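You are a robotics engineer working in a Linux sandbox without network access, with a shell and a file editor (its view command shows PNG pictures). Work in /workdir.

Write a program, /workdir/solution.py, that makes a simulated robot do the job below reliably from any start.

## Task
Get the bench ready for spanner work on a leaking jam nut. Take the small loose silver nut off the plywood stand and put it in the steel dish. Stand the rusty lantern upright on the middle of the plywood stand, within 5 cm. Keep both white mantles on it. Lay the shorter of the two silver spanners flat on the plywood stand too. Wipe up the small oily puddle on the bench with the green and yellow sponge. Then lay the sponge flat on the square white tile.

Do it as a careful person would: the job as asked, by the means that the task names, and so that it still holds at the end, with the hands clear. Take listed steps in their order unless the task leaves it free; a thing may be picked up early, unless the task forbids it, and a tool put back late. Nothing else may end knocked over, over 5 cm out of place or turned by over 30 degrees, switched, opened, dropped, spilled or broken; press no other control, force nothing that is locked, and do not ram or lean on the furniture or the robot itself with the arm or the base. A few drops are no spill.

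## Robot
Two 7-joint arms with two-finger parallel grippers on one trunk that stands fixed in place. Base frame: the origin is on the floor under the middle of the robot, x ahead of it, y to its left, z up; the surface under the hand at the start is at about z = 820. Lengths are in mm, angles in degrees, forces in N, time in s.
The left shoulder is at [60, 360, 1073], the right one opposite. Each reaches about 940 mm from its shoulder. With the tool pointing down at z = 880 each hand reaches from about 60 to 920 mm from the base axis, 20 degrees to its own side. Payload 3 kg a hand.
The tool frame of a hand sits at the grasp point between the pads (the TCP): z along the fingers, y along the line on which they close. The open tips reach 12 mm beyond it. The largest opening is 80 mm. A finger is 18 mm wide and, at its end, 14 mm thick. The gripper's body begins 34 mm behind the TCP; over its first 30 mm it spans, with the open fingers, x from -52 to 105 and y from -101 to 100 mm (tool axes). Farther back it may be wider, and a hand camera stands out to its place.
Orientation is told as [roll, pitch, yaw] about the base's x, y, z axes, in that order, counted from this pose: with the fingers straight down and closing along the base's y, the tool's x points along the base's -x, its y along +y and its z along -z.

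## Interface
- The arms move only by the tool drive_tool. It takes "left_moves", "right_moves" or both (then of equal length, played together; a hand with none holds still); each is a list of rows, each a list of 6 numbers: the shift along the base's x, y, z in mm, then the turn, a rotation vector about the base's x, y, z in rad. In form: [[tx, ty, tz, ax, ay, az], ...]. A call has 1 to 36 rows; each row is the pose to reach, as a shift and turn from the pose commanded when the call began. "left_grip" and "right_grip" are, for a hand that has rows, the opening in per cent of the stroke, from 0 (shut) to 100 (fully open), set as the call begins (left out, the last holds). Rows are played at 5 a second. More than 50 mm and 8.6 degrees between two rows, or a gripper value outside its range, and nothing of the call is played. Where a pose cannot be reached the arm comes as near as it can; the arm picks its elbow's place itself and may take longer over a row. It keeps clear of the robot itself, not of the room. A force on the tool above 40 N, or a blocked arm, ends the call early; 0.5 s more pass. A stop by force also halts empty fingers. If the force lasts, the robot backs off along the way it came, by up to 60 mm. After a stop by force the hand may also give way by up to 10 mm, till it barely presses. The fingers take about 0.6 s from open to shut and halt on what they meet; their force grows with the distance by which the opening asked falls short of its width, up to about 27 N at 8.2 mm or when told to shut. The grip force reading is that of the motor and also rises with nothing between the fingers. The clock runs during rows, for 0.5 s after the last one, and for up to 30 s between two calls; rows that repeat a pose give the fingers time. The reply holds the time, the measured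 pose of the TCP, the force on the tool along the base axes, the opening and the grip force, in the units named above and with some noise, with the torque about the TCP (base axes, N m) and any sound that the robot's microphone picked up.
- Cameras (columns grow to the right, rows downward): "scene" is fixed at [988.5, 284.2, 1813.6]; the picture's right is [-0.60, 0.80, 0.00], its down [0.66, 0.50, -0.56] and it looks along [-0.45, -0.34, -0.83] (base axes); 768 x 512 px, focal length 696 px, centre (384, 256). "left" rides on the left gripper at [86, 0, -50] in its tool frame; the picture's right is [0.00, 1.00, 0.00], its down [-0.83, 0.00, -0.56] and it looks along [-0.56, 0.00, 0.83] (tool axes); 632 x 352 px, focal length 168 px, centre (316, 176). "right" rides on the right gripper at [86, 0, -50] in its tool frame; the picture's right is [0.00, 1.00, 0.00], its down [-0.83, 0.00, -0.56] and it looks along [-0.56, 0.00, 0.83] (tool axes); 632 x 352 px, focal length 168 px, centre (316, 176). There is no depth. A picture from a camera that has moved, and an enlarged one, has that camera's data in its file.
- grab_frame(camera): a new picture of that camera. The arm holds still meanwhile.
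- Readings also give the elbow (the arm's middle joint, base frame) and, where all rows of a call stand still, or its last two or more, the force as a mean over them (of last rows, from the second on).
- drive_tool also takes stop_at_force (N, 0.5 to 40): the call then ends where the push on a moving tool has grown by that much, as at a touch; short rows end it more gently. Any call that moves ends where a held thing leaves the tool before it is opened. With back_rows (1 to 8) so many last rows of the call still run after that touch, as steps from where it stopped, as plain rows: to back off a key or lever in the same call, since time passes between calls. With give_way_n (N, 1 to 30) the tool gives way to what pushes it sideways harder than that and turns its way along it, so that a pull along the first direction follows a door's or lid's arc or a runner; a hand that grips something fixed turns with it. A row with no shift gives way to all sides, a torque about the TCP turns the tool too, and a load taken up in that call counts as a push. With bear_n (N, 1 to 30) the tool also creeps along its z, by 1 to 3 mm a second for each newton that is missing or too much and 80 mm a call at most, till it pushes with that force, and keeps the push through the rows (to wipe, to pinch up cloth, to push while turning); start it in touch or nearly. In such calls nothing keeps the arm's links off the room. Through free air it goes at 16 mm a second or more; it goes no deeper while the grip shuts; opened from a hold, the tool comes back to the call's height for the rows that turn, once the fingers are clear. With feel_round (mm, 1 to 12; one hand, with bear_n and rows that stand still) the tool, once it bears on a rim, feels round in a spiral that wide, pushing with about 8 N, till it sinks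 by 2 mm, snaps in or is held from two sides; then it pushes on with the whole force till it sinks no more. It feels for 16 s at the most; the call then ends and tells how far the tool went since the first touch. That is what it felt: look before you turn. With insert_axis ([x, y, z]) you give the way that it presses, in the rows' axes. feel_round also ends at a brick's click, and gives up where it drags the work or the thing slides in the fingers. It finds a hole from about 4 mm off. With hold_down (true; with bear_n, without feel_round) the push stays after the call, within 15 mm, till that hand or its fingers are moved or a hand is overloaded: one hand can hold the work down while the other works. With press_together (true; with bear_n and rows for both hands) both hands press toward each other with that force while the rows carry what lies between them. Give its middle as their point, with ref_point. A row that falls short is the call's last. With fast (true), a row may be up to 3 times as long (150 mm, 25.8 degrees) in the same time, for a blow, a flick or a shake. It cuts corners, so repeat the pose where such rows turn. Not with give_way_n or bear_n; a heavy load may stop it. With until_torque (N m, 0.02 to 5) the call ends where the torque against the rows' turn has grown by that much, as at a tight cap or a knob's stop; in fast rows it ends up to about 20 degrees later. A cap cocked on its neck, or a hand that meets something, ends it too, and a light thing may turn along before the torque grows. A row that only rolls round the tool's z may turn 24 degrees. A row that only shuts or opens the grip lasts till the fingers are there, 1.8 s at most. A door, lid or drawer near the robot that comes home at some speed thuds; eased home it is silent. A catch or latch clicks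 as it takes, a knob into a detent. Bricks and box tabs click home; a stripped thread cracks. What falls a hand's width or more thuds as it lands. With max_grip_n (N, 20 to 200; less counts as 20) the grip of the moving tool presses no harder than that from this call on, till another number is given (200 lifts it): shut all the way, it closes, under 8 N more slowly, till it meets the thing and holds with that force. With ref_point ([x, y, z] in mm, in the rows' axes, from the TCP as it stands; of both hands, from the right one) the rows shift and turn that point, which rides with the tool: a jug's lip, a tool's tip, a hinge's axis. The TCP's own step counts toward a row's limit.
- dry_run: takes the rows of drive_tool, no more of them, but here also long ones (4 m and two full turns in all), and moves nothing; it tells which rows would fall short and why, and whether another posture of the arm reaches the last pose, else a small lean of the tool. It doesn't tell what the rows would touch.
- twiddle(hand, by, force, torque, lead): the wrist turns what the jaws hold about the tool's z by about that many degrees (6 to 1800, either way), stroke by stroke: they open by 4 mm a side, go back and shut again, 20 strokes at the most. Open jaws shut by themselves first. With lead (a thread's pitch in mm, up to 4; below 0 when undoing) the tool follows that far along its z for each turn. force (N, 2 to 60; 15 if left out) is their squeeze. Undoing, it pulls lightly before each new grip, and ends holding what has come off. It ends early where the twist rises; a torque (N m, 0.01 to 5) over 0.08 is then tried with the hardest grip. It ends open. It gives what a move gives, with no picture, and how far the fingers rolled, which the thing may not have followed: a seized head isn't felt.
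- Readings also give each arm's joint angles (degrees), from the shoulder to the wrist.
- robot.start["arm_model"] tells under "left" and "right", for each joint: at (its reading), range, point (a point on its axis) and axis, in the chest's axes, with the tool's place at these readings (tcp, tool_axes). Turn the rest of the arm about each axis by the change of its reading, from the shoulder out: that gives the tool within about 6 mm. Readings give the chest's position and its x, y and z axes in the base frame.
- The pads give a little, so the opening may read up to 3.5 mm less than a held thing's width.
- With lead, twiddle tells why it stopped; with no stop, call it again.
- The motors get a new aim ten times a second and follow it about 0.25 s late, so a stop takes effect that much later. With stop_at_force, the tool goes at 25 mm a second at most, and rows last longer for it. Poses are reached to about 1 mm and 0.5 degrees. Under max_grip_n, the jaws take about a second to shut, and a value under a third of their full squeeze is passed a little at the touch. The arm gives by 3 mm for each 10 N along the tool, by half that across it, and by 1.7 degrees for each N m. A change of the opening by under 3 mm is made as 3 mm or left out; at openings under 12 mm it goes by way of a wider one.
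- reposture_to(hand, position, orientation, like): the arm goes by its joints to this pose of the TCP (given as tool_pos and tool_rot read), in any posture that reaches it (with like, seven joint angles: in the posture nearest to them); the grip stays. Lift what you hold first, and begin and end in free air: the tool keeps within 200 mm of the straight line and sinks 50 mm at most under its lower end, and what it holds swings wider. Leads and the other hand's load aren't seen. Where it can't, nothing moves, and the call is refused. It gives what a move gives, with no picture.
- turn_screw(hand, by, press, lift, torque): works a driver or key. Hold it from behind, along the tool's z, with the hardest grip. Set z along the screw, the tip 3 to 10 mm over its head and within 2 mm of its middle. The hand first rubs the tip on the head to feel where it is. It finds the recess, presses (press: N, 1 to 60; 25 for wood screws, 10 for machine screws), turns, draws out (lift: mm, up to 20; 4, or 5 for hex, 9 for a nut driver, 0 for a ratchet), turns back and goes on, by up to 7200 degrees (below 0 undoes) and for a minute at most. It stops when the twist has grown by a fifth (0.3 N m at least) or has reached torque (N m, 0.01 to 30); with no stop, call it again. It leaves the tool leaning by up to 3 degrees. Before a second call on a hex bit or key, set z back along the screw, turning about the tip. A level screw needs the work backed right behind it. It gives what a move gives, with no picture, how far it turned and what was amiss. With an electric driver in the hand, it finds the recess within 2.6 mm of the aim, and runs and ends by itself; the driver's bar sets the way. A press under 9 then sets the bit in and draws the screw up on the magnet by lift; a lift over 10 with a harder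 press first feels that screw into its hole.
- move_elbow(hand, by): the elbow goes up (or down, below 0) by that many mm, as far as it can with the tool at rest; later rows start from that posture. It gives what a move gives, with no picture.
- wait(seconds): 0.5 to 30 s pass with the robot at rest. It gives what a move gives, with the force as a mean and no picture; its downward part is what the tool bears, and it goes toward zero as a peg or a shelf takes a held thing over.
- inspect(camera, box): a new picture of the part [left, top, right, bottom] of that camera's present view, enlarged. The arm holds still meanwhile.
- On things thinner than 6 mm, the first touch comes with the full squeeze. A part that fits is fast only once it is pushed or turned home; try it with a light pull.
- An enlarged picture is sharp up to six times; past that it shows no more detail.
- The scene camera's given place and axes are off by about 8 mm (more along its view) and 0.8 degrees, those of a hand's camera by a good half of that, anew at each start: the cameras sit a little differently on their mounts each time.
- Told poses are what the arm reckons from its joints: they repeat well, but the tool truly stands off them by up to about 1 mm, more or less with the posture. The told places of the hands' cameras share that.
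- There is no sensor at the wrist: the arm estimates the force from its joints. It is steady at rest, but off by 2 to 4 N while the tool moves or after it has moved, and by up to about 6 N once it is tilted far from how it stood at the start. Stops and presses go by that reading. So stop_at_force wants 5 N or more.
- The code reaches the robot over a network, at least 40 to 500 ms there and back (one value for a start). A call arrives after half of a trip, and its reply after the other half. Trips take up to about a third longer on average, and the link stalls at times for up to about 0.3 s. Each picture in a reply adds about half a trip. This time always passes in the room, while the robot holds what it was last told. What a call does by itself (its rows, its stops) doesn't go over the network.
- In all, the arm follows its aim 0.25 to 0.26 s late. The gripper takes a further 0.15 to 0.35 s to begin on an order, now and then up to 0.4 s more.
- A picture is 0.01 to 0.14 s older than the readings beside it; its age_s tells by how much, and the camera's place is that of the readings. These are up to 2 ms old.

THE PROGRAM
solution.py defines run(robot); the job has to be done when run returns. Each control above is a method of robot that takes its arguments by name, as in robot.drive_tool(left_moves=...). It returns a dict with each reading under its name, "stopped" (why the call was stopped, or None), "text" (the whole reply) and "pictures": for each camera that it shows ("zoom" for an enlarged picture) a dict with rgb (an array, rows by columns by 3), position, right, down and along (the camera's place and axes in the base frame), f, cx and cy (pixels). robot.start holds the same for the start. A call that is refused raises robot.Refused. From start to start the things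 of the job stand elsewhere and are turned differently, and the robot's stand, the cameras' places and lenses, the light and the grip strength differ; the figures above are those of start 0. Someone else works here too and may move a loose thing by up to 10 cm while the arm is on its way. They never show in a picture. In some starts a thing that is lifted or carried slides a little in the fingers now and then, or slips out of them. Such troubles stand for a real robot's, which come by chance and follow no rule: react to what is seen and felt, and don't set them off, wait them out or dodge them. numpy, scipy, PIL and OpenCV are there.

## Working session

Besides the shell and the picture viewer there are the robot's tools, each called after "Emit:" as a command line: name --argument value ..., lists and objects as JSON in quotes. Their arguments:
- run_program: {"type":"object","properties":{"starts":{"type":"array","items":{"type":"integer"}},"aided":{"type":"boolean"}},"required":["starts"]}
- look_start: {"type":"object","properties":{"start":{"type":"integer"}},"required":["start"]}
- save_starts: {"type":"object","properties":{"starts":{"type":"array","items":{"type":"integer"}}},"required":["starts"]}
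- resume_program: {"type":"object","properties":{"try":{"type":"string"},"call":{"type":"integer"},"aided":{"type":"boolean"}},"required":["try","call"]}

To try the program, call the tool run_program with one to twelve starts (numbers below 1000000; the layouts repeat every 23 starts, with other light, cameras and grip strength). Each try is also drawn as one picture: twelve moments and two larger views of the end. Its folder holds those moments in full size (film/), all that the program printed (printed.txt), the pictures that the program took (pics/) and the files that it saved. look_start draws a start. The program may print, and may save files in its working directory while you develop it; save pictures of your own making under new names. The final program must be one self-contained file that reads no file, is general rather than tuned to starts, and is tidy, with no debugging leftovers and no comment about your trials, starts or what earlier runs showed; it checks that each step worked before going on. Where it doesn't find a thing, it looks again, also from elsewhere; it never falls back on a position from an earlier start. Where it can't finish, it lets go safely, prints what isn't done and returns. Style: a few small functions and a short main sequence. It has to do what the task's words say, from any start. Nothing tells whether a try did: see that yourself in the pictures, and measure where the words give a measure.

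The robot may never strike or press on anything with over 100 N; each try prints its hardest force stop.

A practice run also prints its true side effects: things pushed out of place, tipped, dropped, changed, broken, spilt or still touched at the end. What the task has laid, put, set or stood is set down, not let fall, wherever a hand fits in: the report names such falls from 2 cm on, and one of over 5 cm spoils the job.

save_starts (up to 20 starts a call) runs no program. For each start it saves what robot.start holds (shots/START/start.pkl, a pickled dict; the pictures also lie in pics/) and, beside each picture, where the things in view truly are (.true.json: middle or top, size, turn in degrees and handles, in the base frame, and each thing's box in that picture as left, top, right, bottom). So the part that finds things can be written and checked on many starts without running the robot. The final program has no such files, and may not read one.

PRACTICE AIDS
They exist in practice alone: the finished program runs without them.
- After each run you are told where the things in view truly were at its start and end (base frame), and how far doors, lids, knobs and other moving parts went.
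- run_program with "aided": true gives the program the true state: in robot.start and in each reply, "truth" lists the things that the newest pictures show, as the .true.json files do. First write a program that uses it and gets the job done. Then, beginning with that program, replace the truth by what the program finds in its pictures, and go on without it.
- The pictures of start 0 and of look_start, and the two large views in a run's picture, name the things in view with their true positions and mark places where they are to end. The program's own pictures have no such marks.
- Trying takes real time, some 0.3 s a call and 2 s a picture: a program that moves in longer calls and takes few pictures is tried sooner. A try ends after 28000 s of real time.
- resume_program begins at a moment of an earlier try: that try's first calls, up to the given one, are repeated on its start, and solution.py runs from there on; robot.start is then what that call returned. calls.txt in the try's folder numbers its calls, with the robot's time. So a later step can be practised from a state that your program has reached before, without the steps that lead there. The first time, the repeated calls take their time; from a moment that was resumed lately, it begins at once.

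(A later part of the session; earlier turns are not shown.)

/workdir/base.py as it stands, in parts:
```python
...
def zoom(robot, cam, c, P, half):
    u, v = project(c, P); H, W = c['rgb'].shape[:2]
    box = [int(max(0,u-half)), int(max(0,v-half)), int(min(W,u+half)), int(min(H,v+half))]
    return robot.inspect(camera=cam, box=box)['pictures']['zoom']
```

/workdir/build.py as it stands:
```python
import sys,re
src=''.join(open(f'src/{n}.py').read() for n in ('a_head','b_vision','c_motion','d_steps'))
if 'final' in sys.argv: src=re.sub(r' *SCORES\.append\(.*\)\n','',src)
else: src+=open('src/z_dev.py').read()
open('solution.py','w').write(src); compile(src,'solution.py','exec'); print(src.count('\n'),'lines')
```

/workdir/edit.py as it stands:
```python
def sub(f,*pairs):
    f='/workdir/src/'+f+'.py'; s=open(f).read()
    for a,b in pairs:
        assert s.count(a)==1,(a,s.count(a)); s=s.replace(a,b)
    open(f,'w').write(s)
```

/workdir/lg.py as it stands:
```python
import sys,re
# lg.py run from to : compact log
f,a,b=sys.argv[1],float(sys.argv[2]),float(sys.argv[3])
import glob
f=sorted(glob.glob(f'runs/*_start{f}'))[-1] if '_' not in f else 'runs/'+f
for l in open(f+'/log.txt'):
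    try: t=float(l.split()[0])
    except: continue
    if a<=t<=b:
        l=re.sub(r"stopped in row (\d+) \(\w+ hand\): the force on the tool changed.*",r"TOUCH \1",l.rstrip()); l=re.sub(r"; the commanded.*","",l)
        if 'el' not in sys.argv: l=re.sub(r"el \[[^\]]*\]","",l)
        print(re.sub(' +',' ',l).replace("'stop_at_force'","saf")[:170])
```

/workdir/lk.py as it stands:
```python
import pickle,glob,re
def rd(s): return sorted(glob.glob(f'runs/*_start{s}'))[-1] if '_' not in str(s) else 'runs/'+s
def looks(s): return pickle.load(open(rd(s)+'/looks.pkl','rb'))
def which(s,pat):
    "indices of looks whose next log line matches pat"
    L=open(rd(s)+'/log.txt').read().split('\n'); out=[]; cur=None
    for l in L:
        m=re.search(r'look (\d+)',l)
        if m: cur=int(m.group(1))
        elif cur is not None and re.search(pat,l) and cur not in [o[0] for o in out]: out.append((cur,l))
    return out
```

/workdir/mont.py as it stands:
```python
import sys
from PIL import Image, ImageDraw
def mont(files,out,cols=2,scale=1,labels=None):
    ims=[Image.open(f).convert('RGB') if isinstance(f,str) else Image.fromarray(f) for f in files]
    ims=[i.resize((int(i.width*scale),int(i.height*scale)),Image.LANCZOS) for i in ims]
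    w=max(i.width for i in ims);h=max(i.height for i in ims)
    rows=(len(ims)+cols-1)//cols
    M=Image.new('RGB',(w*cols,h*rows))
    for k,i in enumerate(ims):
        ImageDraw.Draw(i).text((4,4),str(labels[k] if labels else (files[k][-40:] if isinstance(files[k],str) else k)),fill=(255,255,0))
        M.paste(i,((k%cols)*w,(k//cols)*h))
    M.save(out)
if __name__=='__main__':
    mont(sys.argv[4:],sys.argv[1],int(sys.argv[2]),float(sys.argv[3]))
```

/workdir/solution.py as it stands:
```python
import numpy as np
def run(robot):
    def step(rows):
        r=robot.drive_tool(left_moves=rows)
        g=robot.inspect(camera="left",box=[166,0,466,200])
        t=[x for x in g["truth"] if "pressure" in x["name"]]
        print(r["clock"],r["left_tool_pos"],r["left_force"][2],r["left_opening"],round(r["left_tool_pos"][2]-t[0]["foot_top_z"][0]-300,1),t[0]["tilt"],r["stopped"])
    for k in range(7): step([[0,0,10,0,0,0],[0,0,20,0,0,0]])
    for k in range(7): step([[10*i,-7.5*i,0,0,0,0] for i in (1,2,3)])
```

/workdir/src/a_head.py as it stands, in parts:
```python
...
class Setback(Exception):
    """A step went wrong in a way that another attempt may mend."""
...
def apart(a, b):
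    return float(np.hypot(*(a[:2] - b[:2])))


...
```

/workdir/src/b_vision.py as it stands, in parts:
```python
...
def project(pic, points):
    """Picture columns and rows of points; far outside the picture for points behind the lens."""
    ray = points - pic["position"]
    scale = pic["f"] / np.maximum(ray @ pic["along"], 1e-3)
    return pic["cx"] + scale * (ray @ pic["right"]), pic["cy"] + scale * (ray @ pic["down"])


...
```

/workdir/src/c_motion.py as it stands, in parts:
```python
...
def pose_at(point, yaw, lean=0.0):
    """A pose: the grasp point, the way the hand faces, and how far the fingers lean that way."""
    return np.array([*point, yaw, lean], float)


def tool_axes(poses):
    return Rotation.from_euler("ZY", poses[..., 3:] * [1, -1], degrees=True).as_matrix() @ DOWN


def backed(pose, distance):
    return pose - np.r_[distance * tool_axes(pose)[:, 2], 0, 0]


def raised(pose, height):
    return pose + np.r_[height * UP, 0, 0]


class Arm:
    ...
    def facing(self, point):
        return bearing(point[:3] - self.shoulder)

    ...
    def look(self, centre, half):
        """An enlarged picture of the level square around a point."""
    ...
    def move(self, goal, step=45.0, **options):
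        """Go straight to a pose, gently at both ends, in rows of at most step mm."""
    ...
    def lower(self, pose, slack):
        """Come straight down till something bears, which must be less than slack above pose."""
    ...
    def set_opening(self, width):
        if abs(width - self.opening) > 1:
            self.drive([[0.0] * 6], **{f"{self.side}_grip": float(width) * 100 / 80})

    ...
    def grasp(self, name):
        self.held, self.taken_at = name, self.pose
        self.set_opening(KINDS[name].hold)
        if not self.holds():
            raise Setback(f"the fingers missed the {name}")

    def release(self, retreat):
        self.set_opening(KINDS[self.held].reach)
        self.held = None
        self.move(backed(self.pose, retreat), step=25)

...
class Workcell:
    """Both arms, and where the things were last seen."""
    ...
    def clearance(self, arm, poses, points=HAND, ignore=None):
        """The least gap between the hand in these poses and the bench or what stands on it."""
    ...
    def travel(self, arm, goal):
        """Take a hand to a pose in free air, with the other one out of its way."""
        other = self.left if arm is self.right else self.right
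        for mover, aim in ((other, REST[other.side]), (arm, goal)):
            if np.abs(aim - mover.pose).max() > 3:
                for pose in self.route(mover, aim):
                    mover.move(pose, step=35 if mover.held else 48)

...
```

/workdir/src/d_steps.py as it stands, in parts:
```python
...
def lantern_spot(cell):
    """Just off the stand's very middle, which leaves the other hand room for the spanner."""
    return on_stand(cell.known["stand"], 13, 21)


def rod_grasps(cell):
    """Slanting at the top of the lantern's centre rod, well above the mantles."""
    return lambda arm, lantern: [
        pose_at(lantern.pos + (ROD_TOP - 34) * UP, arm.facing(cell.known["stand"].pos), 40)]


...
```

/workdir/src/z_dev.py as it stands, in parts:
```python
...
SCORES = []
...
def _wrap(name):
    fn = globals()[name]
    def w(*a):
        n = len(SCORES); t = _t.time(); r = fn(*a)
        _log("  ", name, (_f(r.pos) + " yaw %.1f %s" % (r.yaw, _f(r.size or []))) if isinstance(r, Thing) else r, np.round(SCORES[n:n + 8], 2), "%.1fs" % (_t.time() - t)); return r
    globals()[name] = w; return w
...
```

Emit:
resume_program --try "009_start205" --call 34 --aided true

```text
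start 205: the program ran to its end; ended at 81 s after 28 calls; force stops 0; side effects: lantern is still touched; sponge was laid on the spill, not wiped over it; picture: runs/014_start205/film.png
truly, at the start (base frame, mm): hood nut middle [712.0, 110.0, 890.0], turned -111.0 degrees; steel parts dish middle [373.0, -398.0, 841.0], turned 103.0 degrees; pressure lantern middle [440.0, 250.0, 987.0], turned -90.0 degrees; plywood work stand top [700.0, 31.0, 885.0], turned -84.0 degrees; five-sixteenths spanner middle [301.0, -206.0, 822.0], turned -85.0 degrees; sponge middle [384.0, -86.0, 836.0]; glue drip tile middle [762.0, -243.0, 823.0], turned 144.0 degrees; right mantle holder middle [451.0, 229.0, 1047.0], turned to 0.0 degrees (shut 0.0, open 8.0); lantern mantle middle [451.0, 231.0, 1023.0], turned -90.0 degrees; lantern mantle middle [451.0, 274.0, 1024.0], turned -90.0 degrees; looped generator tube middle [430.0, 246.0, 1004.0], turned -90.0 degrees; lantern bail middle [470.0, 208.0, 938.0], turned to -0.0 degrees (shut 0.0, open 160.0); cable tie tail middle [895.0, 65.0, 989.0], turned to -0.0 degrees (shut 0.0, open -80.0); fuel valve wheel middle [454.0, 174.0, 924.0], turned to 0.0 degrees (shut 0.0, open 180.0); stove knob middle [800.0, 229.0, 878.0], turned -69.0 degrees; hard foam pad middle [730.0, 272.0, 840.0], turned -90.0 degrees
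truly, at the end (base frame, mm): hood nut middle [374.0, -400.0, 839.0], turned -137.0 degrees; steel parts dish middle [373.0, -398.0, 841.0], turned 103.0 degrees; pressure lantern middle [650.0, 94.0, 1104.0], turned -90.0 degrees; plywood work stand top [700.0, 31.0, 885.0], turned -84.0 degrees; five-sixteenths spanner middle [301.0, -206.0, 822.0], turned -85.0 degrees; sponge middle [384.0, -86.0, 836.0]; glue drip tile middle [762.0, -243.0, 823.0], turned 144.0 degrees; right mantle holder middle [662.0, 73.0, 1164.0], turned to 0.0 degrees (shut 0.0, open 8.0); left mantle holder middle [662.0, 116.0, 1164.0], turned to 0.0 degrees (shut 0.0, open 8.0); lantern mantle middle [661.0, 74.0, 1140.0], turned -90.0 degrees; lantern mantle middle [661.0, 118.0, 1141.0], turned -90.0 degrees; looped generator tube middle [640.0, 90.0, 1121.0], turned -90.0 degrees; lantern bail middle [681.0, 52.0, 1055.0], turned to -0.0 degrees (shut 0.0, open 160.0); fuel valve wheel middle [665.0, 17.0, 1041.0], turned to 0.0 degrees (shut 0.0, open 180.0); filler cap middle [574.0, 91.0, 1021.0], turned -90.0 degrees; cable tie tail middle [895.0, 65.0, 989.0], turned to -0.0 degrees (shut 0.0, open -80.0)
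truly, parts that move: right mantle holder turns from 0 (shut) to 8 (open) degrees: 0 at the start, 0 to 0 on the way, 0 at the end; lantern bail turns from 0 (shut) to 160 (open) degrees: -0 at the start, -0 to -0 on the way, -0 at the end; cable tie tail turns from 0 (shut) to -80 (open) degrees: -0 at the start, -0 to -0 on the way, -0 at the end; fuel valve wheel turns from 0 (shut) to 180 (open) degrees: 0 at the start, 0 to 0 on the way, 0 at the end; glue gun trigger turns from 0 (shut) to 16 (open) degrees: -0 at the start, -0 to -0 on the way, -0 at the end; stove case handle turns from 0 (shut) to 90 (open) degrees: -0 at the start, -0 to -0 on the way, -0 at the end; pump plunger slides from 0 (shut) to 90 (open) mm: 0 at the start, 0 to 0 on the way, 0 at the end; lighter trigger slides from 0 (shut) to 9 (open) mm: -0 at the start, -0 to -0 on the way, -0 at the end
62.5 [451.8, 250.0, 1142.4] 3.1 4.8 22.4 0 None
63.9 [451.2, 250.4, 1159.0] -8.3 4.8 22.0 0 None
65.2 [451.5, 250.7, 1179.9] -7.8 4.8 22.9 0 None
66.4 [451.4, 250.5, 1200.0] -9.0 4.8 23.0 0 None
67.7 [451.5, 250.4, 1219.9] -8.5 4.8 22.9 0 None
69.0 [451.5, 250.5, 1239.4] -8.1 4.8 22.4 0 None
70.2 [451.9, 250.6, 1259.7] -8.4 4.8 22.7 0 None
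71.7 [481.2, 228.0, 1259.4] -7.9 4.8 22.4 0 None
73.3 [512.0, 204.3, 1259.6] -8.1 4.8 22.6 0 None
74.8 [541.2, 182.5, 1259.1] -8.3 4.8 22.1 0 None
76.3 [571.2, 159.9, 1259.2] -8.4 4.8 22.2 0 None
77.8 [601.0, 137.5, 1259.8] -8.4 4.8 22.8 0 None
79.3 [631.6, 114.6, 1260.0] -8.7 4.8 23.0 0 None
80.7 [661.4, 92.3, 1259.4] -8.7 4.8 23.4 0 None
```

```bash
cd /workdir && for s in 200 204 206; do echo == $s; grep -n "see_nut\|SETBACK\|grip': 0" runs/009_start$s/log.txt | head -12 | cut -c1-150; done; python lg.py 200 10 45 | head -40
```

```text
== 200
16:  13.0    see_nut [819.7 166.3 885.0] yaw 0.0 [] [0.53] 0.1s
22:  22.3    see_nut [820.3 167.1 885.0] yaw 0.0 [] [0.58] 0.1s
28:  35.8 l n1 {'left_grip': 0.0} [819.2 167.5 900.2 -14.2 10.0] op 16.8 gf 33.4 F [0.5 0.0 0.2] el [314.1 180.1 1171.0]  
39:  61.7    see_nut [753.2 35.5 885.0] yaw 0.0 [] [0.6] 0.1s
45:  72.4 r n1 {'right_grip': 0.0} [751.7 34.7 899.4 30.1 10.1] op 0.0 gf 26.1 F [-0.7 2.1 -2.8] el [331.9 -235.1 1202.9]  
46:  72.4 SETBACK the fingers missed the nut
59:  84.1    see_nut [773.8 95.4 885.0] yaw 0.0 [] [0.5] 0.1s
63:  88.4    see_nut [774.2 95.0 885.0] yaw 0.0 [] [0.51] 0.0s
68:  97.4 r n1 {'right_grip': 0.0} [772.3 92.9 901.2 32.6 20.1] op 14.5 gf 33.0 F [-0.9 2.0 -1.9] el [339.1 -218.9 1165.9]  
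96: 128.8 l n1 {'left_grip': 0.0} [550.8 301.4 1119.6 -20.6 39.9] op 4.6 gf 32.9 F [-1.7 -1.9 -0.5] el [7.1 405.0 1391.9]  
126: 170.2 r n1 {'right_grip': 0.0} [431.8 -55.9 833.7 62.7 -0.0] op 7.8 gf 32.4 F [-1.1 0.6 -1.6] el [205.9 -287.0 1356.3]  
169: 241.2 SETBACK stopped in row 10 (right hand): the force on the tool passed its limit at 40 N (the readings are from after the stop); the commande
== 204
16:  12.2    see_nut [768.8 137.6 885.0] yaw 0.0 [] [0.53] 0.1s
22:  21.1    see_nut [765.8 134.0 885.0] yaw 0.0 [] [0.72] 0.1s
29:  35.4 l n1 {'left_grip': 0.0} [766.0 134.0 898.3 -17.8 -0.3] op 0.0 gf 29.5 F [-1.1 0.7 0.8] el [295.1 158.0 1177.1]  
30:  35.4 SETBACK the fingers missed the nut
44:  53.6    see_nut [694.5 153.5 885.0] yaw 0.0 [] [0.58] 0.1s
48:  58.0    see_nut [689.6 149.4 885.0] yaw 0.0 [] [0.65] 0.1s
56:  71.1 r n1 {'right_grip': 0.0} [688.3 149.5 900.0 19.0 10.0] op 17.0 gf 37.0 F [1.5 0.4 0.7] el [312.9 -184.0 1181.2]  
83: 100.9 l n1 {'left_grip': 0.0} [501.8 250.2 1120.2 -25.1 39.8] op 4.8 gf 36.6 F [-3.1 -2.3 2.1] el [-37.0 394.1 1383.2]  
110: 140.5 r n1 {'right_grip': 0.0} [440.2 -129.4 833.8 2.7 -0.2] op 7.7 gf 37.1 F [-0.4 -0.1 0.1] el [194.1 -312.8 1366.9]  
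== 206
13:  11.4    see_nut [783.5 51.9 885.0] yaw 0.0 [] [0.55] 0.1s
17:  17.2    see_nut [787.4 52.6 885.0] yaw 0.0 [] [0.55] 0.1s
24:  29.4 r n1 {'right_grip': 0.0} [785.2 51.6 900.2 29.6 19.8] op 0.0 gf 22.2 F [-1.0 0.9 -0.2] el [343.9 -239.0 1180.0]  
25:  29.4 SETBACK the fingers missed the nut
37:  42.1    see_nut [707.1 111.7 885.0] yaw 0.0 [] [0.55] 0.1s
41:  46.6    see_nut [709.0 111.2 885.0] yaw 0.0 [] [0.63] 0.1s
46:  56.7 r n1 {'right_grip': 0.0} [708.3 110.3 899.2 35.9 10.3] op 15.1 gf 29.4 F [-0.1 -0.2 -0.2] el [334.1 -225.0 1189.2]  
72:  88.7 l n1 {'left_grip': 0.0} [449.0 199.7 1120.0 -30.8 39.9] op 4.6 gf 29.1 F [-0.2 2.1 0.3] el [-70.9 421.9 1365.9]  
99: 131.0 r n1 {'right_grip': 0.0} [421.6 -107.0 833.6 -0.0 0.1] op 7.8 gf 29.5 F [0.1 0.1 0.4] el [205.2 -329.0 1364.0]  
 10.3 r n6 [400.0 -149.2 1330.0 0.0 0.0] op 80.0 gf 0.1 F [0.4 -0.5 -0.5] 
 10.3 look 1 right [450.0 -130.0 850.0] 450
 10.3 see_dish [531.0 -360.0 820.0] yaw 0.0 [] [0.55] 0.5s
 10.3 look 2 right [450.0 -130.0 820.0] 450
 10.3 see_stand None [0.77] 0.7s
 13.0 r n5 [520.4 -110.6 1290.8 -0.2 14.6] op 80.0 gf 0.1 F [-2.0 0.7 -1.4] 
 13.0 look 3 right [760.0 -100.0 820.0] 440
 13.0 see_stand [798.0 82.0 885.0] yaw 96.0 [340.0 260.0] [0.97] 0.6s
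 13.0 look 4 right [798.0 82.0 890.0] 210
 13.0 see_nut [819.7 166.3 885.0] yaw 0.0 [] [0.53] 0.1s
 13.0 choose 21 [818.5 166.6 897.9 -14.3 10.0] room 23
 16.3 r n9 [399.9 -330.5 1299.9 0.3 0.5] op 80.0 gf 0.1 F [-0.9 1.5 -0.4] 
 19.7 l n12 [600.3 218.9 1259.6 -12.2 11.1] op 80.0 gf 0.1 F [0.8 -0.3 -0.8] 
 22.3 l n10 [793.9 173.2 1036.0 -14.1 10.0] op 80.0 gf 0.0 F [0.0 -0.1 -1.1] 
 22.3 look 5 left [819.7 166.3 890.0] 60
 22.3 see_nut [820.3 167.1 885.0] yaw 0.0 [] [0.58] 0.1s
 22.3 choose 21 [819.1 167.4 897.9 -14.2 10.0] room 23
 26.6 l n1 {'left_grip': 50.00000000000003} [793.6 173.1 1035.7 -14.2 10.0] op 40.0 gf 0.1 F [0.8 -0.1 -0.6] 
 28.8 l n7 [819.5 167.1 938.3 -14.2 10.0] op 40.0 gf 0.2 F [0.8 -0.6 0.0] 
 33.6 l n22 {saf: 6} [819.2 167.5 898.9 -14.2 10.0] op 40.0 gf 0.0 F [0.6 0.2 1.2] TOUCH 20
 34.5 l n1 [819.2 167.5 900.2 -14.2 10.0] op 40.0 gf 0.1 F [0.5 0.0 0.3] 
 35.8 l n1 {'left_grip': 0.0} [819.2 167.5 900.2 -14.2 10.0] op 16.8 gf 33.4 F [0.5 0.0 0.2] 
 37.8 l n7 [818.8 167.7 961.1 -14.2 10.0] op 16.8 gf 33.3 F [0.0 -0.8 -1.7] 
 39.9 l n7 [752.9 37.2 944.3 -24.9 9.9] op 16.8 gf 33.0 F [2.0 1.0 -0.5] 
 45.0 l n23 {saf: 6} [752.6 36.5 900.3 -24.9 10.0] op 16.8 gf 33.1 F [0.7 -0.1 1.5] TOUCH 23
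```

```bash
cd /workdir && python lg.py 200 222 262 el| head -40; echo; grep -n "limit" runs/009_start207/log.txt | cut -c1-220; python lg.py 207 0 400 | grep -B6 -A4 limit
```

```text
 224.8 r n23 {saf: 6} [569.4 50.8 840.1 6.0 16.0] op 41.5 gf 7.4 F [-0.5 0.1 1.8] el [224.0 -182.9 1293.1] TOUCH 23
 228.4 r n15 {'bear_n': 6} [556.4 191.6 837.9 6.1 16.2] op 41.8 gf 8.5 F [-0.7 -5.3 5.7] el [223.0 -126.2 1232.2]
 231.9 r n14 {'bear_n': 6} [577.6 56.4 836.6 6.2 15.8] op 41.5 gf 8.3 F [-2.1 7.5 5.9] el [232.1 -181.9 1286.1]
 235.2 r n14 {'bear_n': 6} [565.8 188.4 835.3 5.9 15.8] op 41.5 gf 7.8 F [-1.7 -4.7 6.3] el [229.0 -126.1 1226.1]
 238.6 r n14 {'bear_n': 6} [586.8 58.7 834.7 6.1 15.9] op 41.5 gf 7.8 F [-2.9 6.6 6.5] el [238.0 -181.0 1280.9]
 241.2 r n14 {'bear_n': 6} [580.8 140.9 835.6 6.1 15.7] op 41.2 gf 7.0 F [-2.8 -2.9 1.6] el [235.0 -146.0 1247.1] stopped in row 10 (right hand): the force on the tool pa
 241.2 SETBACK stopped in row 10 (right hand): the force on the tool passed its limit at 40 N (the readings are from after the stop)
 243.0 r n6 [580.7 141.9 885.8 6.1 15.8] op 41.2 gf 7.3 F [-2.2 0.1 -3.2] el [225.1 -160.0 1272.0]
 248.2 r n23 [444.6 127.5 887.5 106.6 15.9] op 41.2 gf 7.1 F [-3.0 0.9 -2.0] el [250.1 -258.0 1318.0]
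 253.4 r n23 {saf: 6} [444.5 128.1 838.4 107.1 15.7] op 41.5 gf 7.0 F [-2.2 1.8 0.7] el [270.9 -244.0 1294.3]
 254.8 r n1 {'right_grip': 100.0} [444.6 128.2 837.4 107.1 15.7] op 80.0 gf 0.1 F [-1.6 0.7 -1.7] el [272.1 -243.9 1292.9]
 257.2 r n9 [455.7 92.0 972.2 107.1 15.7] op 80.0 gf 0.1 F [-4.2 2.9 -4.6] el [202.9 -291.0 1359.1]
 259.2 r n7 [463.9 65.5 1068.3 107.1 15.7] op 80.0 gf 0.0 F [-1.7 2.3 -3.6] el [145.9 -302.9 1383.1]
 259.2 puddle_is_gone False [] 0.0s

24:  29.4 r n1 {'right_grip': 0.0} [807.9 34.5 903.3 27.8 20.0] op 13.6 gf 21.9 F [-0.4 -1.9 2.1] el [347.1 -234.2 1166.0] stopped in row 1 (right hand): the force on the tool passed its limit at 40 N (the readings are f
 17.4 choose 21 [807.3 33.9 897.6 27.8 20.0] room 10
 18.8 r n1 [764.8 11.6 1029.0 27.8 20.2] op 80.0 gf 0.0 F [-0.9 -2.0 0.7] 
 20.1 r n1 {'right_grip': 50.000000000000064} [765.1 11.5 1029.1 27.8 20.2] op 40.0 gf 0.0 F [-0.9 -2.0 0.7] 
 22.4 r n7 [806.7 33.8 937.3 27.9 20.0] op 40.0 gf 0.0 F [-1.0 -2.0 -0.6] 
 27.2 r n21 {saf: 6} [807.7 34.3 899.5 27.8 19.9] op 40.0 gf 0.0 F [0.5 -1.1 -0.3] TOUCH 20
 28.2 r n1 [807.7 34.1 900.4 27.8 19.9] op 40.0 gf 0.0 F [0.6 -0.9 -1.2] 
 29.4 r n1 {'right_grip': 0.0} [807.9 34.5 903.3 27.8 20.0] op 13.6 gf 21.9 F [-0.4 -1.9 2.1] stopped in row 1 (right hand): the force on the tool passed its limit at 40 
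 31.6 r n7 [807.7 34.3 962.1 27.8 19.9] op 13.6 gf 22.5 F [1.1 -0.5 -0.9] 
 31.6 choose 3 [388.0 -231.0 848.0 21.5 0.0] room 38
 37.1 r n23 [388.1 -230.5 987.6 21.5 0.4] op 13.6 gf 21.3 F [1.2 0.2 -0.5] 
 37.1 look 5 right [388.0 -231.0 850.0] 110
```

```bash
cd /workdir && python - <<'EOF'
import glob,cv2
from mont import mont
from lk import *
L=looks('009_start205')
fs=sorted(glob.glob('runs/014_start205/pics/*zoom.png'))
mont([fs[3],sorted(glob.glob('runs/013_start201/pics/*zoom.png'))[0],L[16][0]['rgb'],L[8][0]['rgb']],'m.png',2,1.1)
EOF
```

```text
(no output)
```

View /workdir/m.png

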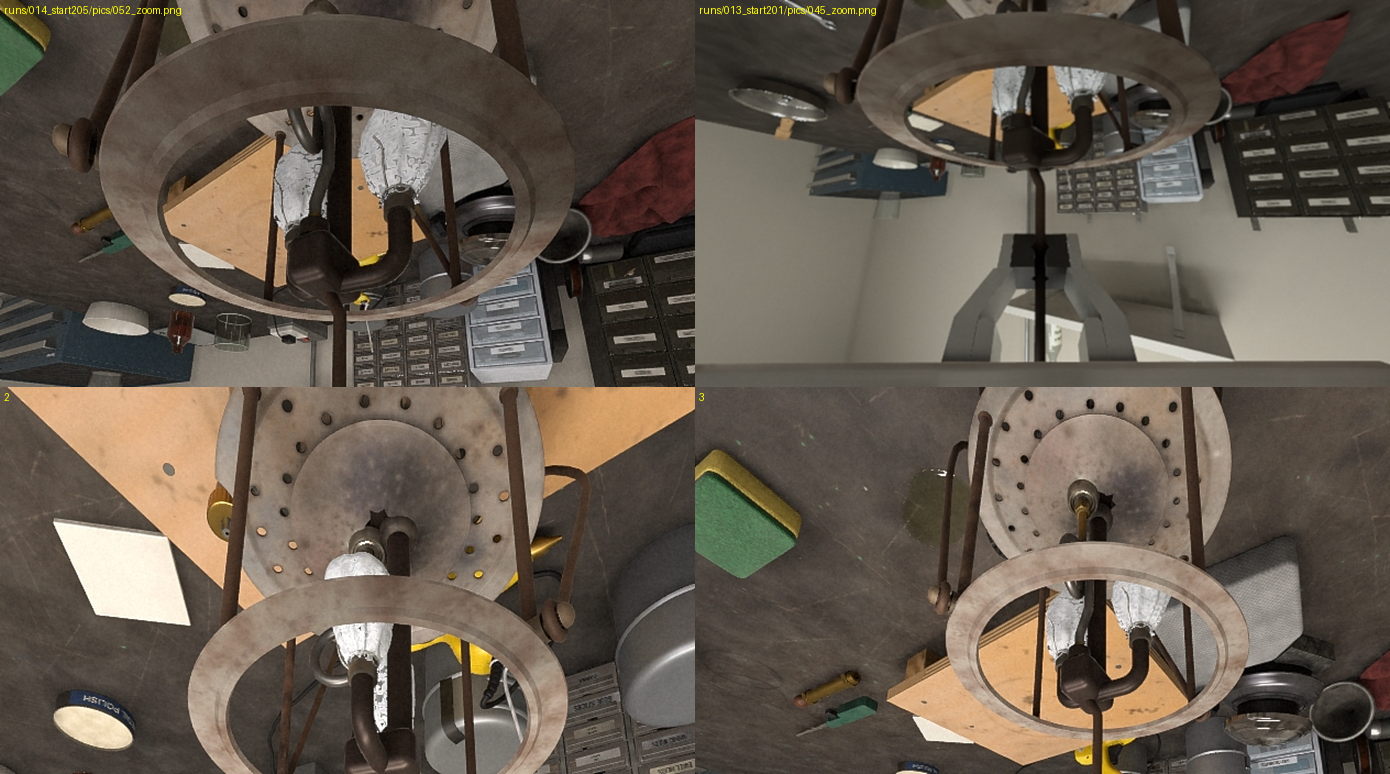

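```bash
cd /workdir && python build.py >/dev/null && cat >> solution.py <<'EOF'
def run(robot):
    cell=Workcell(robot); arm=cell.left
    arm.move(raised(arm.pose,40)); arm.move(REST["left"])
    first=True
    for lean in (45,35):
      for x in (350,400,450,550,640):
        row=[]
        for y in (100,200,300,400):
            g=backed(pose_at([x,y,820+334-31/np.cos(np.radians(lean))],-24,lean),3)
            P=np.array([backed(g,110),backed(g,55),g,raised(g,115)])
            turns=Rotation.from_matrix(tool_axes(P)@arm.axes.T).as_rotvec()
            r=robot.dry_run(left_moves=np.hstack([P[:,:3]-arm.pose[:3],turns]).tolist())
            if first: print(r["text"][:300], [k for k in r]); first=False
            print(lean,x,y,r["text"][:230].replace("\n"," "))
EOF
```

```text
(no output)
```

Emit:
run_program --starts '[0]' --aided true

```text
start 0: the program ran to its end; ended at 12 s after 42 calls; force stops 0; side effects: sponge was laid on the spill, not wiped over it; picture: runs/015_start0/film.png
truly, at the start (base frame, mm): hood nut middle [811.0, 37.0, 890.0], turned 96.0 degrees; steel parts dish middle [389.0, -226.0, 841.0], turned -173.0 degrees; pressure lantern middle [440.0, 300.0, 987.0], turned -90.0 degrees; plywood work stand top [700.0, 81.0, 885.0], turned -84.0 degrees; five-sixteenths spanner middle [359.0, -45.0, 822.0], turned -36.0 degrees; sponge middle [303.0, 89.0, 836.0]; glue drip tile middle [761.0, -286.0, 823.0], turned -174.0 degrees; right mantle holder middle [451.0, 279.0, 1047.0], turned to 0.0 degrees (shut 0.0, open 8.0); left mantle holder middle [451.0, 322.0, 1047.0], turned to 0.0 degrees (shut 0.0, open 8.0); lantern mantle middle [451.0, 281.0, 1023.0], turned -90.0 degrees; lantern mantle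 middle [451.0, 324.0, 1024.0], turned -90.0 degrees; looped generator tube middle [430.0, 296.0, 1004.0], turned -90.0 degrees; lantern bail middle [470.0, 258.0, 938.0], turned to -0.0 degrees (shut 0.0, open 160.0); fuel valve wheel middle [454.0, 224.0, 924.0], turned to 0.0 degrees (shut 0.0, open 180.0); long gas lighter middle [636.0, -333.0, 829.0], turned -90.0 degrees; lighter trigger middle [624.0, -309.0, 829.0], slid to -0.0 (shut 0.0, open 9.0)
truly, at the end (base frame, mm): hood nut middle [811.0, 37.0, 890.0], turned 96.0 degrees; steel parts dish middle [389.0, -226.0, 841.0], turned -173.0 degrees; pressure lantern middle [440.0, 300.0, 987.0], turned -90.0 degrees; plywood work stand top [700.0, 81.0, 885.0], turned -84.0 degrees; five-sixteenths spanner middle [359.0, -45.0, 822.0], turned -36.0 degrees; sponge middle [303.0, 89.0, 836.0]; glue drip tile middle [761.0, -286.0, 823.0], turned -174.0 degrees; left mantle holder middle [451.0, 322.0, 1047.0], turned to 0.0 degrees (shut 0.0, open 8.0); right mantle holder middle [451.0, 279.0, 1047.0], turned to 0.0 degrees (shut 0.0, open 8.0); lantern mantle middle [451.0, 324.0, 1024.0], turned -90.0 degrees; lantern mantle middle [451.0, 281.0, 1023.0], turned -90.0 degrees; looped generator tube middle [430.0, 296.0, 1004.0], turned -90.0 degrees; long gas lighter middle [636.0, -333.0, 829.0], turned -90.0 degrees; lighter trigger middle [624.0, -309.0, 829.0], slid to -0.0 (shut 0.0, open 9.0); pump plunger middle [580.0, -300.0, 830.0], slid to 0.0 (shut 0.0, open 90.0); brass hand pump middle [580.0, -230.0, 830.0], turned 90.0 degrees
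truly, parts that move: right mantle holder turns from 0 (shut) to 8 (open) degrees: 0 at the start, 0 to 0 on the way, 0 at the end; left mantle holder turns from 0 (shut) to 8 (open) degrees: 0 at the start, 0 to 0 on the way, 0 at the end; lantern bail turns from 0 (shut) to 160 (open) degrees: -0 at the start, -0 to -0 on the way, -0 at the end; fuel valve wheel turns from 0 (shut) to 180 (open) degrees: 0 at the start, 0 to 0 on the way, 0 at the end; lighter trigger slides from 0 (shut) to 9 (open) mm: -0 at the start, -0 to -0 on the way, -0 at the end; pump plunger slides from 0 (shut) to 90 (open) mm: 0 at the start, 0 to 0 on the way, 0 at the end
every row is in reach ['stopped', 'text', 'every row is in reach', 'truth', 'pictures']
45 350 100 every row is in reach
45 350 200 left hand would fall short: row 3 (row 3: the arm would meet the robot's body; short by 15.0 mm and 0.0 degrees; another posture of the arm reaches the last pose)
45 350 300 left hand would fall short: row 1, 2, 3 (row 1: joint 2, 4 at its end (1 is at the shoulder); short by 6.0 mm and 1.0 degrees; another posture of the arm reaches the last pose)
45 350 400 every row is in reach
45 400 100 every row is in reach
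45 400 200 every row is in reach
45 400 300 every row is in reach
45 400 400 every row is in reach
45 450 100 every row is in reach
45 450 200 every row is in reach
45 450 300 every row is in reach
45 450 400 every row is in reach
45 550 100 every row is in reach
45 550 200 every row is in reach
45 550 300 every row is in reach
45 550 400 every row is in reach
45 640 100 every row is in reach
45 640 200 every row is in reach
45 640 300 every row is in reach
45 640 400 every row is in reach
35 350 100 every row is in reach
35 350 200 every row is in reach
35 350 300 every row is in reach
35 350 400 every row is in reach
35 400 100 every row is in reach
35 400 200 every row is in reach
35 400 300 every row is in reach
35 400 400 every row is in reach
35 450 100 every row is in reach
35 450 200 every row is in reach
35 450 300 every row is in reach
35 450 400 every row is in reach
35 550 100 every row is in reach
35 550 200 every row is in reach
35 550 300 every row is in reach
35 550 400 every row is in reach
35 640 100 every row is in reach
35 640 200 every row is in reach
35 640 300 every row is in reach
35 640 400 every row is in reach
```

```bash
cd /workdir && cp -r src src_009 && python - <<'EOF'
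from edit import sub
sub('d_steps',
('''    """Slanting at the top of the lantern's centre rod, well above the mantles."""
    return lambda arm, lantern: [
        pose_at(lantern.pos + (ROD_TOP - 34) * UP, arm.facing(cell.known["stand"].pos), 40)]
''','''    """Slanting at the lantern's centre rod, above the mantles, as low as the gripper allows."""
    def plan(arm, lantern):
        lean = 45 if lantern.pos[0] > 400 else 35
        point = lantern.pos + (ROD_TOP - 31 / np.cos(np.radians(lean))) * UP
        return [backed(pose_at(point, arm.facing(cell.known["stand"].pos), lean), 3)]
    return plan
'''),
('''    arm.set_opening(KINDS["lantern"].reach)
    arm.move(pose, step=15)
    arm.grasp("lantern")
    lantern = Thing(lantern_spot(cell))
    goal = rod_grasps(cell)(arm, lantern)[0]
    arm.move(raised(pose, goal[2] + 30 - pose[2]), step=10)
    arm.move(raised(goal, 30), step=16)
    cell.known["lantern"] = lantern
    arm.lower(goal, slack=25)
    arm.release(retreat=110)
''','''    foot, spot = cell.known["lantern"].pos, lantern_spot(cell)
    arm.set_opening(KINDS["lantern"].reach)
    arm.move(backed(pose, 50), step=20)
    seen = cell.see(arm, "lantern", foot, 100)
    if not seen or apart(seen.pos, foot) > 6:
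        raise Setback("the lantern is no longer where it was seen")
    arm.move(pose, step=15)
    arm.grasp("lantern")
    arm.move(at_height(pose, LANTERN_WAY), step=14)
    if not rod_shows(arm.look(arm.pose[:3], 50), arm.pose[:3] + 20 * UP):
        raise Setback("the lantern has slid in the fingers")
    cell.put(arm, pose + np.r_[spot - foot, 0, 0])
    cell.known["lantern"] = Thing(spot)
'''),
('''        arm.move(raised(end, arm.pose[2] - end[2]), step=16, bear_n=6)
''','''        # Pressing on is safe only while the sponge still keeps the fingertips off the bench.
        press = {"bear_n": 6} if arm.pose[2] > BENCH + 18 else {}
        arm.move(at_height(end, arm.pose[2]), step=16, **press)
'''))
sub('a_head',('''RING_TOP = 243.0 ''','''LANTERN_WAY = STAND + 340.0       # the hand's height while it carries the lantern
RING_TOP = 243.0 '''))
sub('c_motion',
('''class Arm:
''','''def at_height(pose, z):
    return raised(pose, z - pose[2])


class Arm:
'''),
('''        self.travel(arm, raised(pose, 45))
        arm.lower(pose, slack=15)
        arm.release(retreat=HOVER)
''','''        if arm.held == "lantern":
            # It hangs far below the hand, and lower still if it has slid.
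            for stop in (arm.pose, pose):
                arm.move(at_height(stop, LANTERN_WAY), step=25)
            arm.lower(pose, slack=55)
        else:
            self.travel(arm, raised(pose, 45))
            arm.lower(pose, slack=15)
        arm.release(retreat=HOVER)
'''),
('''                    arm.move(pose_at([*arm.pose[:2], max(arm.pose[2], arm.taken_at[2] + 45)],
                                     *arm.pose[3:]), step=15)
''','''                    arm.move(at_height(arm.pose, max(arm.pose[2], arm.taken_at[2] + 45)), step=15)
'''),
('''            elif arm.pose[2] < 980:
''','''            elif arm.pose[2] < 980 or self.clearance(arm, arm.pose[None]) < 20:
'''))
sub('b_vision',('''def count_mantles(''','''def rod_shows(pic, point):
    """Whether the lantern's dark rod stands out against the room at that point."""
    u, v = project(pic, point + np.linspace(-9, 9, 37)[:, None] * pic["right"])
    light = map_coordinates(pic["rgb"].mean(-1), [v, u], order=1, mode="nearest")
    SCORES.append(light.min() / light.max())
    return True


def count_mantles('''))
sub('z_dev',('_wrap("count_mantles")','_wrap("count_mantles"); _wrap("rod_shows")'))
EOF
python build.py && cat >> solution.py <<'EOF'
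STEPS[:] = STEPS[1:2]
EOF
```

```text
906 lines
```

Emit:
run_program --starts '[204,206,205,201]' --aided true

```text
start 204: the program ran to its end; ended at 139 s after 89 calls; force stops 0; side effects: sponge was laid on the spill, not wiped over it; picture: runs/016_start204/film.png
truly, at the start (base frame, mm): hood nut middle [765.0, 133.0, 890.0], turned 91.0 degrees; steel parts dish middle [447.0, -267.0, 841.0], turned 168.0 degrees; pressure lantern middle [490.0, 250.0, 987.0], turned -90.0 degrees; plywood work stand top [750.0, 31.0, 885.0], turned -84.0 degrees; five-sixteenths spanner middle [467.0, -129.0, 822.0], turned 3.0 degrees; sponge middle [422.0, -40.0, 836.0]; glue drip tile middle [850.0, -238.0, 823.0], turned 104.0 degrees; left mantle holder middle [501.0, 272.0, 1047.0], turned to 0.0 degrees (shut 0.0, open 8.0); right mantle holder middle [501.0, 229.0, 1047.0], turned to 0.0 degrees (shut 0.0, open 8.0); lantern mantle middle [501.0, 274.0, 1024.0], turned -90.0 degrees; lantern mantle middle [501.0, 231.0, 1023.0], turned -90.0 degrees; looped generator tube middle [480.0, 246.0, 1004.0], turned -90.0 degrees; lantern bail middle [520.0, 208.0, 938.0], turned to -0.0 degrees (shut 0.0, open 160.0); fuel valve wheel middle [504.0, 174.0, 924.0], turned to 0.0 degrees (shut 0.0, open 180.0); filler cap middle [413.0, 247.0, 903.0], turned -90.0 degrees
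truly, at the end (base frame, mm): hood nut middle [765.0, 133.0, 890.0], turned 91.0 degrees; steel parts dish middle [447.0, -267.0, 841.0], turned 168.0 degrees; pressure lantern middle [751.0, 47.0, 1057.0], turned -90.0 degrees; plywood work stand top [750.0, 31.0, 885.0], turned -84.0 degrees; five-sixteenths spanner middle [467.0, -129.0, 822.0], turned 3.0 degrees; sponge middle [422.0, -40.0, 836.0]; glue drip tile middle [850.0, -238.0, 823.0], turned 104.0 degrees
truly, parts that move: left mantle holder turns from 0 (shut) to 8 (open) degrees: 0 at the start, 0 to 0 on the way, 0 at the end; right mantle holder turns from 0 (shut) to 8 (open) degrees: 0 at the start, 0 to 0 on the way, 0 at the end; lantern bail turns from 0 (shut) to 160 (open) degrees: -0 at the start, -0 to -0 on the way, -0 at the end; fuel valve wheel turns from 0 (shut) to 180 (open) degrees: 0 at the start, 0 to 0 on the way, 0 at the end; generator jam nut turns from 0 (shut) to 1440 (open) degrees: 0 at the start, 0 to 0 on the way, 0 at the end; cable tie tail turns from 0 (shut) to -80 (open) degrees: -0 at the start, -0 to -0 on the way, -0 at the end
Setback: the lantern is nowhere to be seen
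Setback: the lantern is nowhere to be seen
Setback: the lantern is nowhere to be seen
Setback: the lantern is nowhere to be seen
Setback: the lantern is nowhere to be seen
Setback: the lantern is nowhere to be seen
Setback: the lantern is nowhere to be seen
Setback: the lantern is nowhere to be seen
Setback: the lantern is nowhere to be seen
Not done: stand the lantern on the plywood stand

start 206: the program ran to its end; ended at 51 s after 27 calls; force stops 0; side effects: sponge was laid on the spill, not wiped over it; picture: runs/016_start206/film.png
truly, at the start (base frame, mm): hood nut middle [787.0, 53.0, 890.0], turned -164.0 degrees; steel parts dish middle [435.0, -440.0, 841.0], turned 109.0 degrees; pressure lantern middle [440.0, 200.0, 987.0], turned -90.0 degrees; plywood work stand top [700.0, -19.0, 885.0], turned -84.0 degrees; five-sixteenths spanner middle [448.0, -107.0, 822.0], turned -180.0 degrees; sponge middle [311.0, -24.0, 836.0]; glue drip tile middle [745.0, -307.0, 823.0], turned -99.0 degrees; lantern mantle middle [451.0, 181.0, 1023.0], turned -90.0 degrees; lantern mantle middle [451.0, 224.0, 1024.0], turned -90.0 degrees; looped generator tube middle [430.0, 196.0, 1004.0], turned -90.0 degrees; lantern bail middle [470.0, 158.0, 938.0], turned to -0.0 degrees (shut 0.0, open 160.0); stove knob middle [800.0, 179.0, 878.0], turned -69.0 degrees; fuel valve wheel middle [454.0, 124.0, 924.0], turned to 0.0 degrees (shut 0.0, open 180.0); cable tie tail middle [895.0, 15.0, 989.0], turned to -0.0 degrees (shut 0.0, open -80.0); hard foam pad middle [730.0, 222.0, 840.0], turned -90.0 degrees; brass hand pump middle [580.0, -330.0, 830.0], turned 90.0 degrees
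truly, at the end (base frame, mm): hood nut middle [787.0, 53.0, 890.0], turned -164.0 degrees; steel parts dish middle [435.0, -440.0, 841.0], turned 109.0 degrees; pressure lantern middle [699.0, 3.0, 1052.0], turned -90.0 degrees; plywood work stand top [700.0, -19.0, 885.0], turned -84.0 degrees; five-sixteenths spanner middle [448.0, -107.0, 822.0], turned -180.0 degrees; sponge middle [311.0, -24.0, 836.0]; glue drip tile middle [745.0, -307.0, 823.0], turned -99.0 degrees
truly, parts that move: lantern bail turns from 0 (shut) to 160 (open) degrees: -0 at the start, -0 to -0 on the way, -0 at the end; fuel valve wheel turns from 0 (shut) to 180 (open) degrees: 0 at the start, 0 to 0 on the way, 0 at the end; cable tie tail turns from 0 (shut) to -80 (open) degrees: -0 at the start, -0 to -0 on the way, -0 at the end; pump plunger slides from 0 (shut) to 90 (open) mm: 0 at the start, 0 to 0 on the way, 0 at the end; left mantle holder turns from 0 (shut) to 8 (open) degrees: 0 at the start, 0 to 0 on the way, 0 at the end; right mantle holder turns from 0 (shut) to 8 (open) degrees: 0 at the start, 0 to 0 on the way, 0 at the end; generator jam nut turns from 0 (shut) to 1440 (open) degrees: 0 at the start, 0 to 0 on the way, 0 at the end; stove case handle turns from 0 (shut) to 90 (open) degrees: -0 at the start, -0 to -0 on the way, -0 at the end
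The job is done.

start 205: the program ran to its end; ended at 151 s after 93 calls; force stops 0; side effects: sponge was laid on the spill, not wiped over it; picture: runs/016_start205/film.png
truly, at the start (base frame, mm): hood nut middle [712.0, 110.0, 890.0], turned -111.0 degrees; steel parts dish middle [373.0, -398.0, 841.0], turned 103.0 degrees; pressure lantern middle [440.0, 250.0, 987.0], turned -90.0 degrees; plywood work stand top [700.0, 31.0, 885.0], turned -84.0 degrees; five-sixteenths spanner middle [301.0, -206.0, 822.0], turned -85.0 degrees; sponge middle [384.0, -86.0, 836.0]; glue drip tile middle [762.0, -243.0, 823.0], turned 144.0 degrees; right mantle holder middle [451.0, 229.0, 1047.0], turned to 0.0 degrees (shut 0.0, open 8.0); lantern mantle middle [451.0, 231.0, 1023.0], turned -90.0 degrees; lantern mantle middle [451.0, 274.0, 1024.0], turned -90.0 degrees; looped generator tube middle [430.0, 246.0, 1004.0], turned -90.0 degrees; lantern bail middle [470.0, 208.0, 938.0], turned to -0.0 degrees (shut 0.0, open 160.0); cable tie tail middle [895.0, 65.0, 989.0], turned to -0.0 degrees (shut 0.0, open -80.0); fuel valve wheel middle [454.0, 174.0, 924.0], turned to 0.0 degrees (shut 0.0, open 180.0); stove knob middle [800.0, 229.0, 878.0], turned -69.0 degrees; hard foam pad middle [730.0, 272.0, 840.0], turned -90.0 degrees
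truly, at the end (base frame, mm): hood nut middle [712.0, 110.0, 890.0], turned -111.0 degrees; steel parts dish middle [373.0, -398.0, 841.0], turned 103.0 degrees; pressure lantern middle [696.0, 31.0, 1057.0], turned -90.0 degrees; plywood work stand top [700.0, 31.0, 885.0], turned -84.0 degrees; five-sixteenths spanner middle [301.0, -206.0, 822.0], turned -85.0 degrees; sponge middle [384.0, -86.0, 836.0]; glue drip tile middle [762.0, -243.0, 823.0], turned 144.0 degrees
truly, parts that move: right mantle holder turns from 0 (shut) to 8 (open) degrees: 0 at the start, 0 to 0 on the way, 0 at the end; lantern bail turns from 0 (shut) to 160 (open) degrees: -0 at the start, -0 to -0 on the way, -0 at the end; cable tie tail turns from 0 (shut) to -80 (open) degrees: -0 at the start, -0 to -0 on the way, -0 at the end; fuel valve wheel turns from 0 (shut) to 180 (open) degrees: 0 at the start, 0 to 0 on the way, 0 at the end; left mantle holder turns from 0 (shut) to 8 (open) degrees: 0 at the start, 0 to 0 on the way, 0 at the end; generator jam nut turns from 0 (shut) to 1440 (open) degrees: 0 at the start, 0 to 0 on the way, 0 at the end
Setback: the lantern is nowhere to be seen
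Setback: the lantern is nowhere to be seen
Setback: the lantern is nowhere to be seen
Setback: the lantern is nowhere to be seen
Setback: the lantern is nowhere to be seen
Setback: the lantern is nowhere to be seen
Setback: the lantern is nowhere to be seen
Setback: the lantern is nowhere to be seen
Setback: the lantern is nowhere to be seen
Not done: stand the lantern on the plywood stand

start 201: the program ran to its end; ended at 46 s after 27 calls; force stops 0; side effects: sponge was laid on the spill, not wiped over it; picture: runs/016_start201/film.png
truly, at the start (base frame, mm): hood nut middle [814.0, 42.0, 890.0], turned 27.0 degrees; steel parts dish middle [454.0, -491.0, 841.0], turned 7.0 degrees; pressure lantern middle [440.0, 200.0, 987.0], turned -90.0 degrees; plywood work stand top [700.0, -19.0, 885.0], turned -84.0 degrees; five-sixteenths spanner middle [372.0, -167.0, 822.0], turned 3.0 degrees; sponge middle [323.0, -43.0, 836.0]; glue drip tile middle [718.0, -389.0, 823.0], turned 98.0 degrees; lantern bail middle [470.0, 158.0, 938.0], turned to -0.0 degrees (shut 0.0, open 160.0); fuel valve wheel middle [454.0, 124.0, 924.0], turned to 0.0 degrees (shut 0.0, open 180.0); cable tie tail middle [895.0, 15.0, 989.0], turned to -0.0 degrees (shut 0.0, open -80.0); plywood work stand middle [700.0, -19.0, 852.0], turned -84.0 degrees; stove knob middle [800.0, 179.0, 878.0], turned -69.0 degrees; brass hand pump middle [580.0, -330.0, 830.0], turned 90.0 degrees; pump plunger middle [580.0, -400.0, 830.0], slid to 0.0 (shut 0.0, open 90.0); long gas lighter middle [636.0, -433.0, 829.0], turned -90.0 degrees; hard foam pad middle [730.0, 222.0, 840.0], turned -90.0 degrees
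truly, at the end (base frame, mm): hood nut middle [814.0, 42.0, 890.0], turned 27.0 degrees; steel parts dish middle [454.0, -491.0, 841.0], turned 7.0 degrees; pressure lantern middle [699.0, 0.0, 1052.0], turned -90.0 degrees; plywood work stand top [700.0, -19.0, 885.0], turned -84.0 degrees; five-sixteenths spanner middle [372.0, -167.0, 822.0], turned 3.0 degrees; sponge middle [323.0, -43.0, 836.0]; glue drip tile middle [718.0, -389.0, 823.0], turned 98.0 degrees
truly, parts that move: lantern bail turns from 0 (shut) to 160 (open) degrees: -0 at the start, -0 to -0 on the way, -0 at the end; fuel valve wheel turns from 0 (shut) to 180 (open) degrees: 0 at the start, 0 to 0 on the way, 0 at the end; cable tie tail turns from 0 (shut) to -80 (open) degrees: -0 at the start, -0 to -0 on the way, -0 at the end; pump plunger slides from 0 (shut) to 90 (open) mm: 0 at the start, 0 to 0 on the way, 0 at the end; lighter trigger slides from 0 (shut) to 9 (open) mm: -0 at the start, -0 to -0 on the way, -0 at the end; left mantle holder turns from 0 (shut) to 8 (open) degrees: 0 at the start, 0 to 0 on the way, 0 at the end; right mantle holder turns from 0 (shut) to 8 (open) degrees: 0 at the start, 0 to 0 on the way, 0 at the end; generator jam nut turns from 0 (shut) to 1440 (open) degrees: 0 at the start, 0 to 0 on the way, 0 at the end
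The job is done.
```

```bash
cd /workdir && for s in 204 206 205 201; do echo == $s; python lg.py $s 13 52 | grep "see_lantern\|rod_shows\|TOUCH\|grip': 0\|SETB" | head -8; done; python - <<'EOF'
from lk import *
from mont import mont
ims=[];lab=[]
for s in (204,206,205,201):
    L=looks(s); i=which(s,'rod_shows')[0][0]
    ims+= [L[i-1][0]['rgb'],L[i][0]['rgb']]; lab+=[s,s]
mont(ims,'m.png',4,0.6,lab)
EOF
```

```text
== 204
 17.5 see_lantern [501.9 250.3 820.0] yaw 0.0 [] [0.68] 0.2s
 20.6 see_lantern [501.1 250.3 820.0] yaw 0.0 [] [0.55] 0.2s
 24.4 l n1 {'left_grip': 0.0} [499.7 250.9 1112.3 -25.2 44.9] op 4.5 gf 36.4 F [-1.6 1.0 1.2] 
 27.6 rod_shows True [0.09] 0.0s
 37.0 l n24 {saf: 6} [760.4 58.8 1187.7 -25.3 45.2] op 4.8 gf 36.4 F [-0.9 1.0 -3.9] TOUCH 16
 38.4 l n12 {saf: 6} [760.3 59.4 1187.7 -25.0 45.0] op 4.8 gf 37.0 F [-0.7 0.1 -3.5] TOUCH 4
 43.2 see_lantern None [0.17 0.3 ] 0.4s
 43.2 see_lantern None [0.23 0.43] 0.3s
== 206
 17.2 see_lantern [448.6 200.3 820.0] yaw 0.0 [] [0.58] 0.2s
 20.8 see_lantern [448.4 199.9 820.0] yaw 0.0 [] [0.54] 0.2s
 25.0 l n1 {'left_grip': 0.0} [446.3 201.9 1112.3 -31.0 45.1] op 4.6 gf 28.6 F [0.4 0.4 -0.4] 
 28.3 rod_shows True [0.1] 0.0s
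 40.3 l n24 {saf: 6} [704.9 4.7 1177.1 -31.0 45.0] op 4.6 gf 28.5 F [1.5 0.4 -6.9] TOUCH 24
 45.4 see_lantern [706.5 3.8 885.0] yaw 0.0 [] [0.19 0.51] 0.4s
== 205
 15.8 see_lantern [451.7 249.3 820.0] yaw 0.0 [] [0.65] 0.2s
 19.2 see_lantern [451.0 249.6 820.0] yaw 0.0 [] [0.54] 0.2s
 22.9 l n1 {'left_grip': 0.0} [450.1 249.9 1112.4 -28.0 44.8] op 4.8 gf 33.5 F [-1.6 -0.5 -0.3] 
 26.2 rod_shows True [0.07] 0.0s
 35.8 l n24 {saf: 6} [707.2 43.5 1188.1 -28.1 44.8] op 4.8 gf 33.3 F [-2.2 -0.2 -6.0] TOUCH 15
 37.2 l n12 {saf: 6} [706.7 43.3 1188.1 -28.0 44.9] op 4.8 gf 33.1 F [-1.7 -0.2 -5.2] TOUCH 4
 42.4 see_lantern None [0.17 0.3 ] 0.4s
 42.4 see_lantern None [0.22 0.38] 0.3s
== 201
 16.0 see_lantern [450.3 199.1 820.0] yaw 0.0 [] [0.71] 0.2s
 19.0 see_lantern [449.8 199.4 820.0] yaw 0.0 [] [0.55] 0.2s
 22.7 l n1 {'left_grip': 0.0} [449.0 200.3 1111.9 -30.9 45.0] op 4.8 gf 22.4 F [-1.1 1.0 -0.6] 
 25.8 rod_shows True [0.09] 0.0s
 36.7 l n24 {saf: 6} [707.5 2.2 1177.6 -30.9 45.1] op 4.8 gf 22.3 F [-0.6 -0.2 -6.0] TOUCH 23
 41.4 see_lantern [709.9 -0.2 885.0] yaw 0.0 [] [0.19 0.59] 0.4s
```

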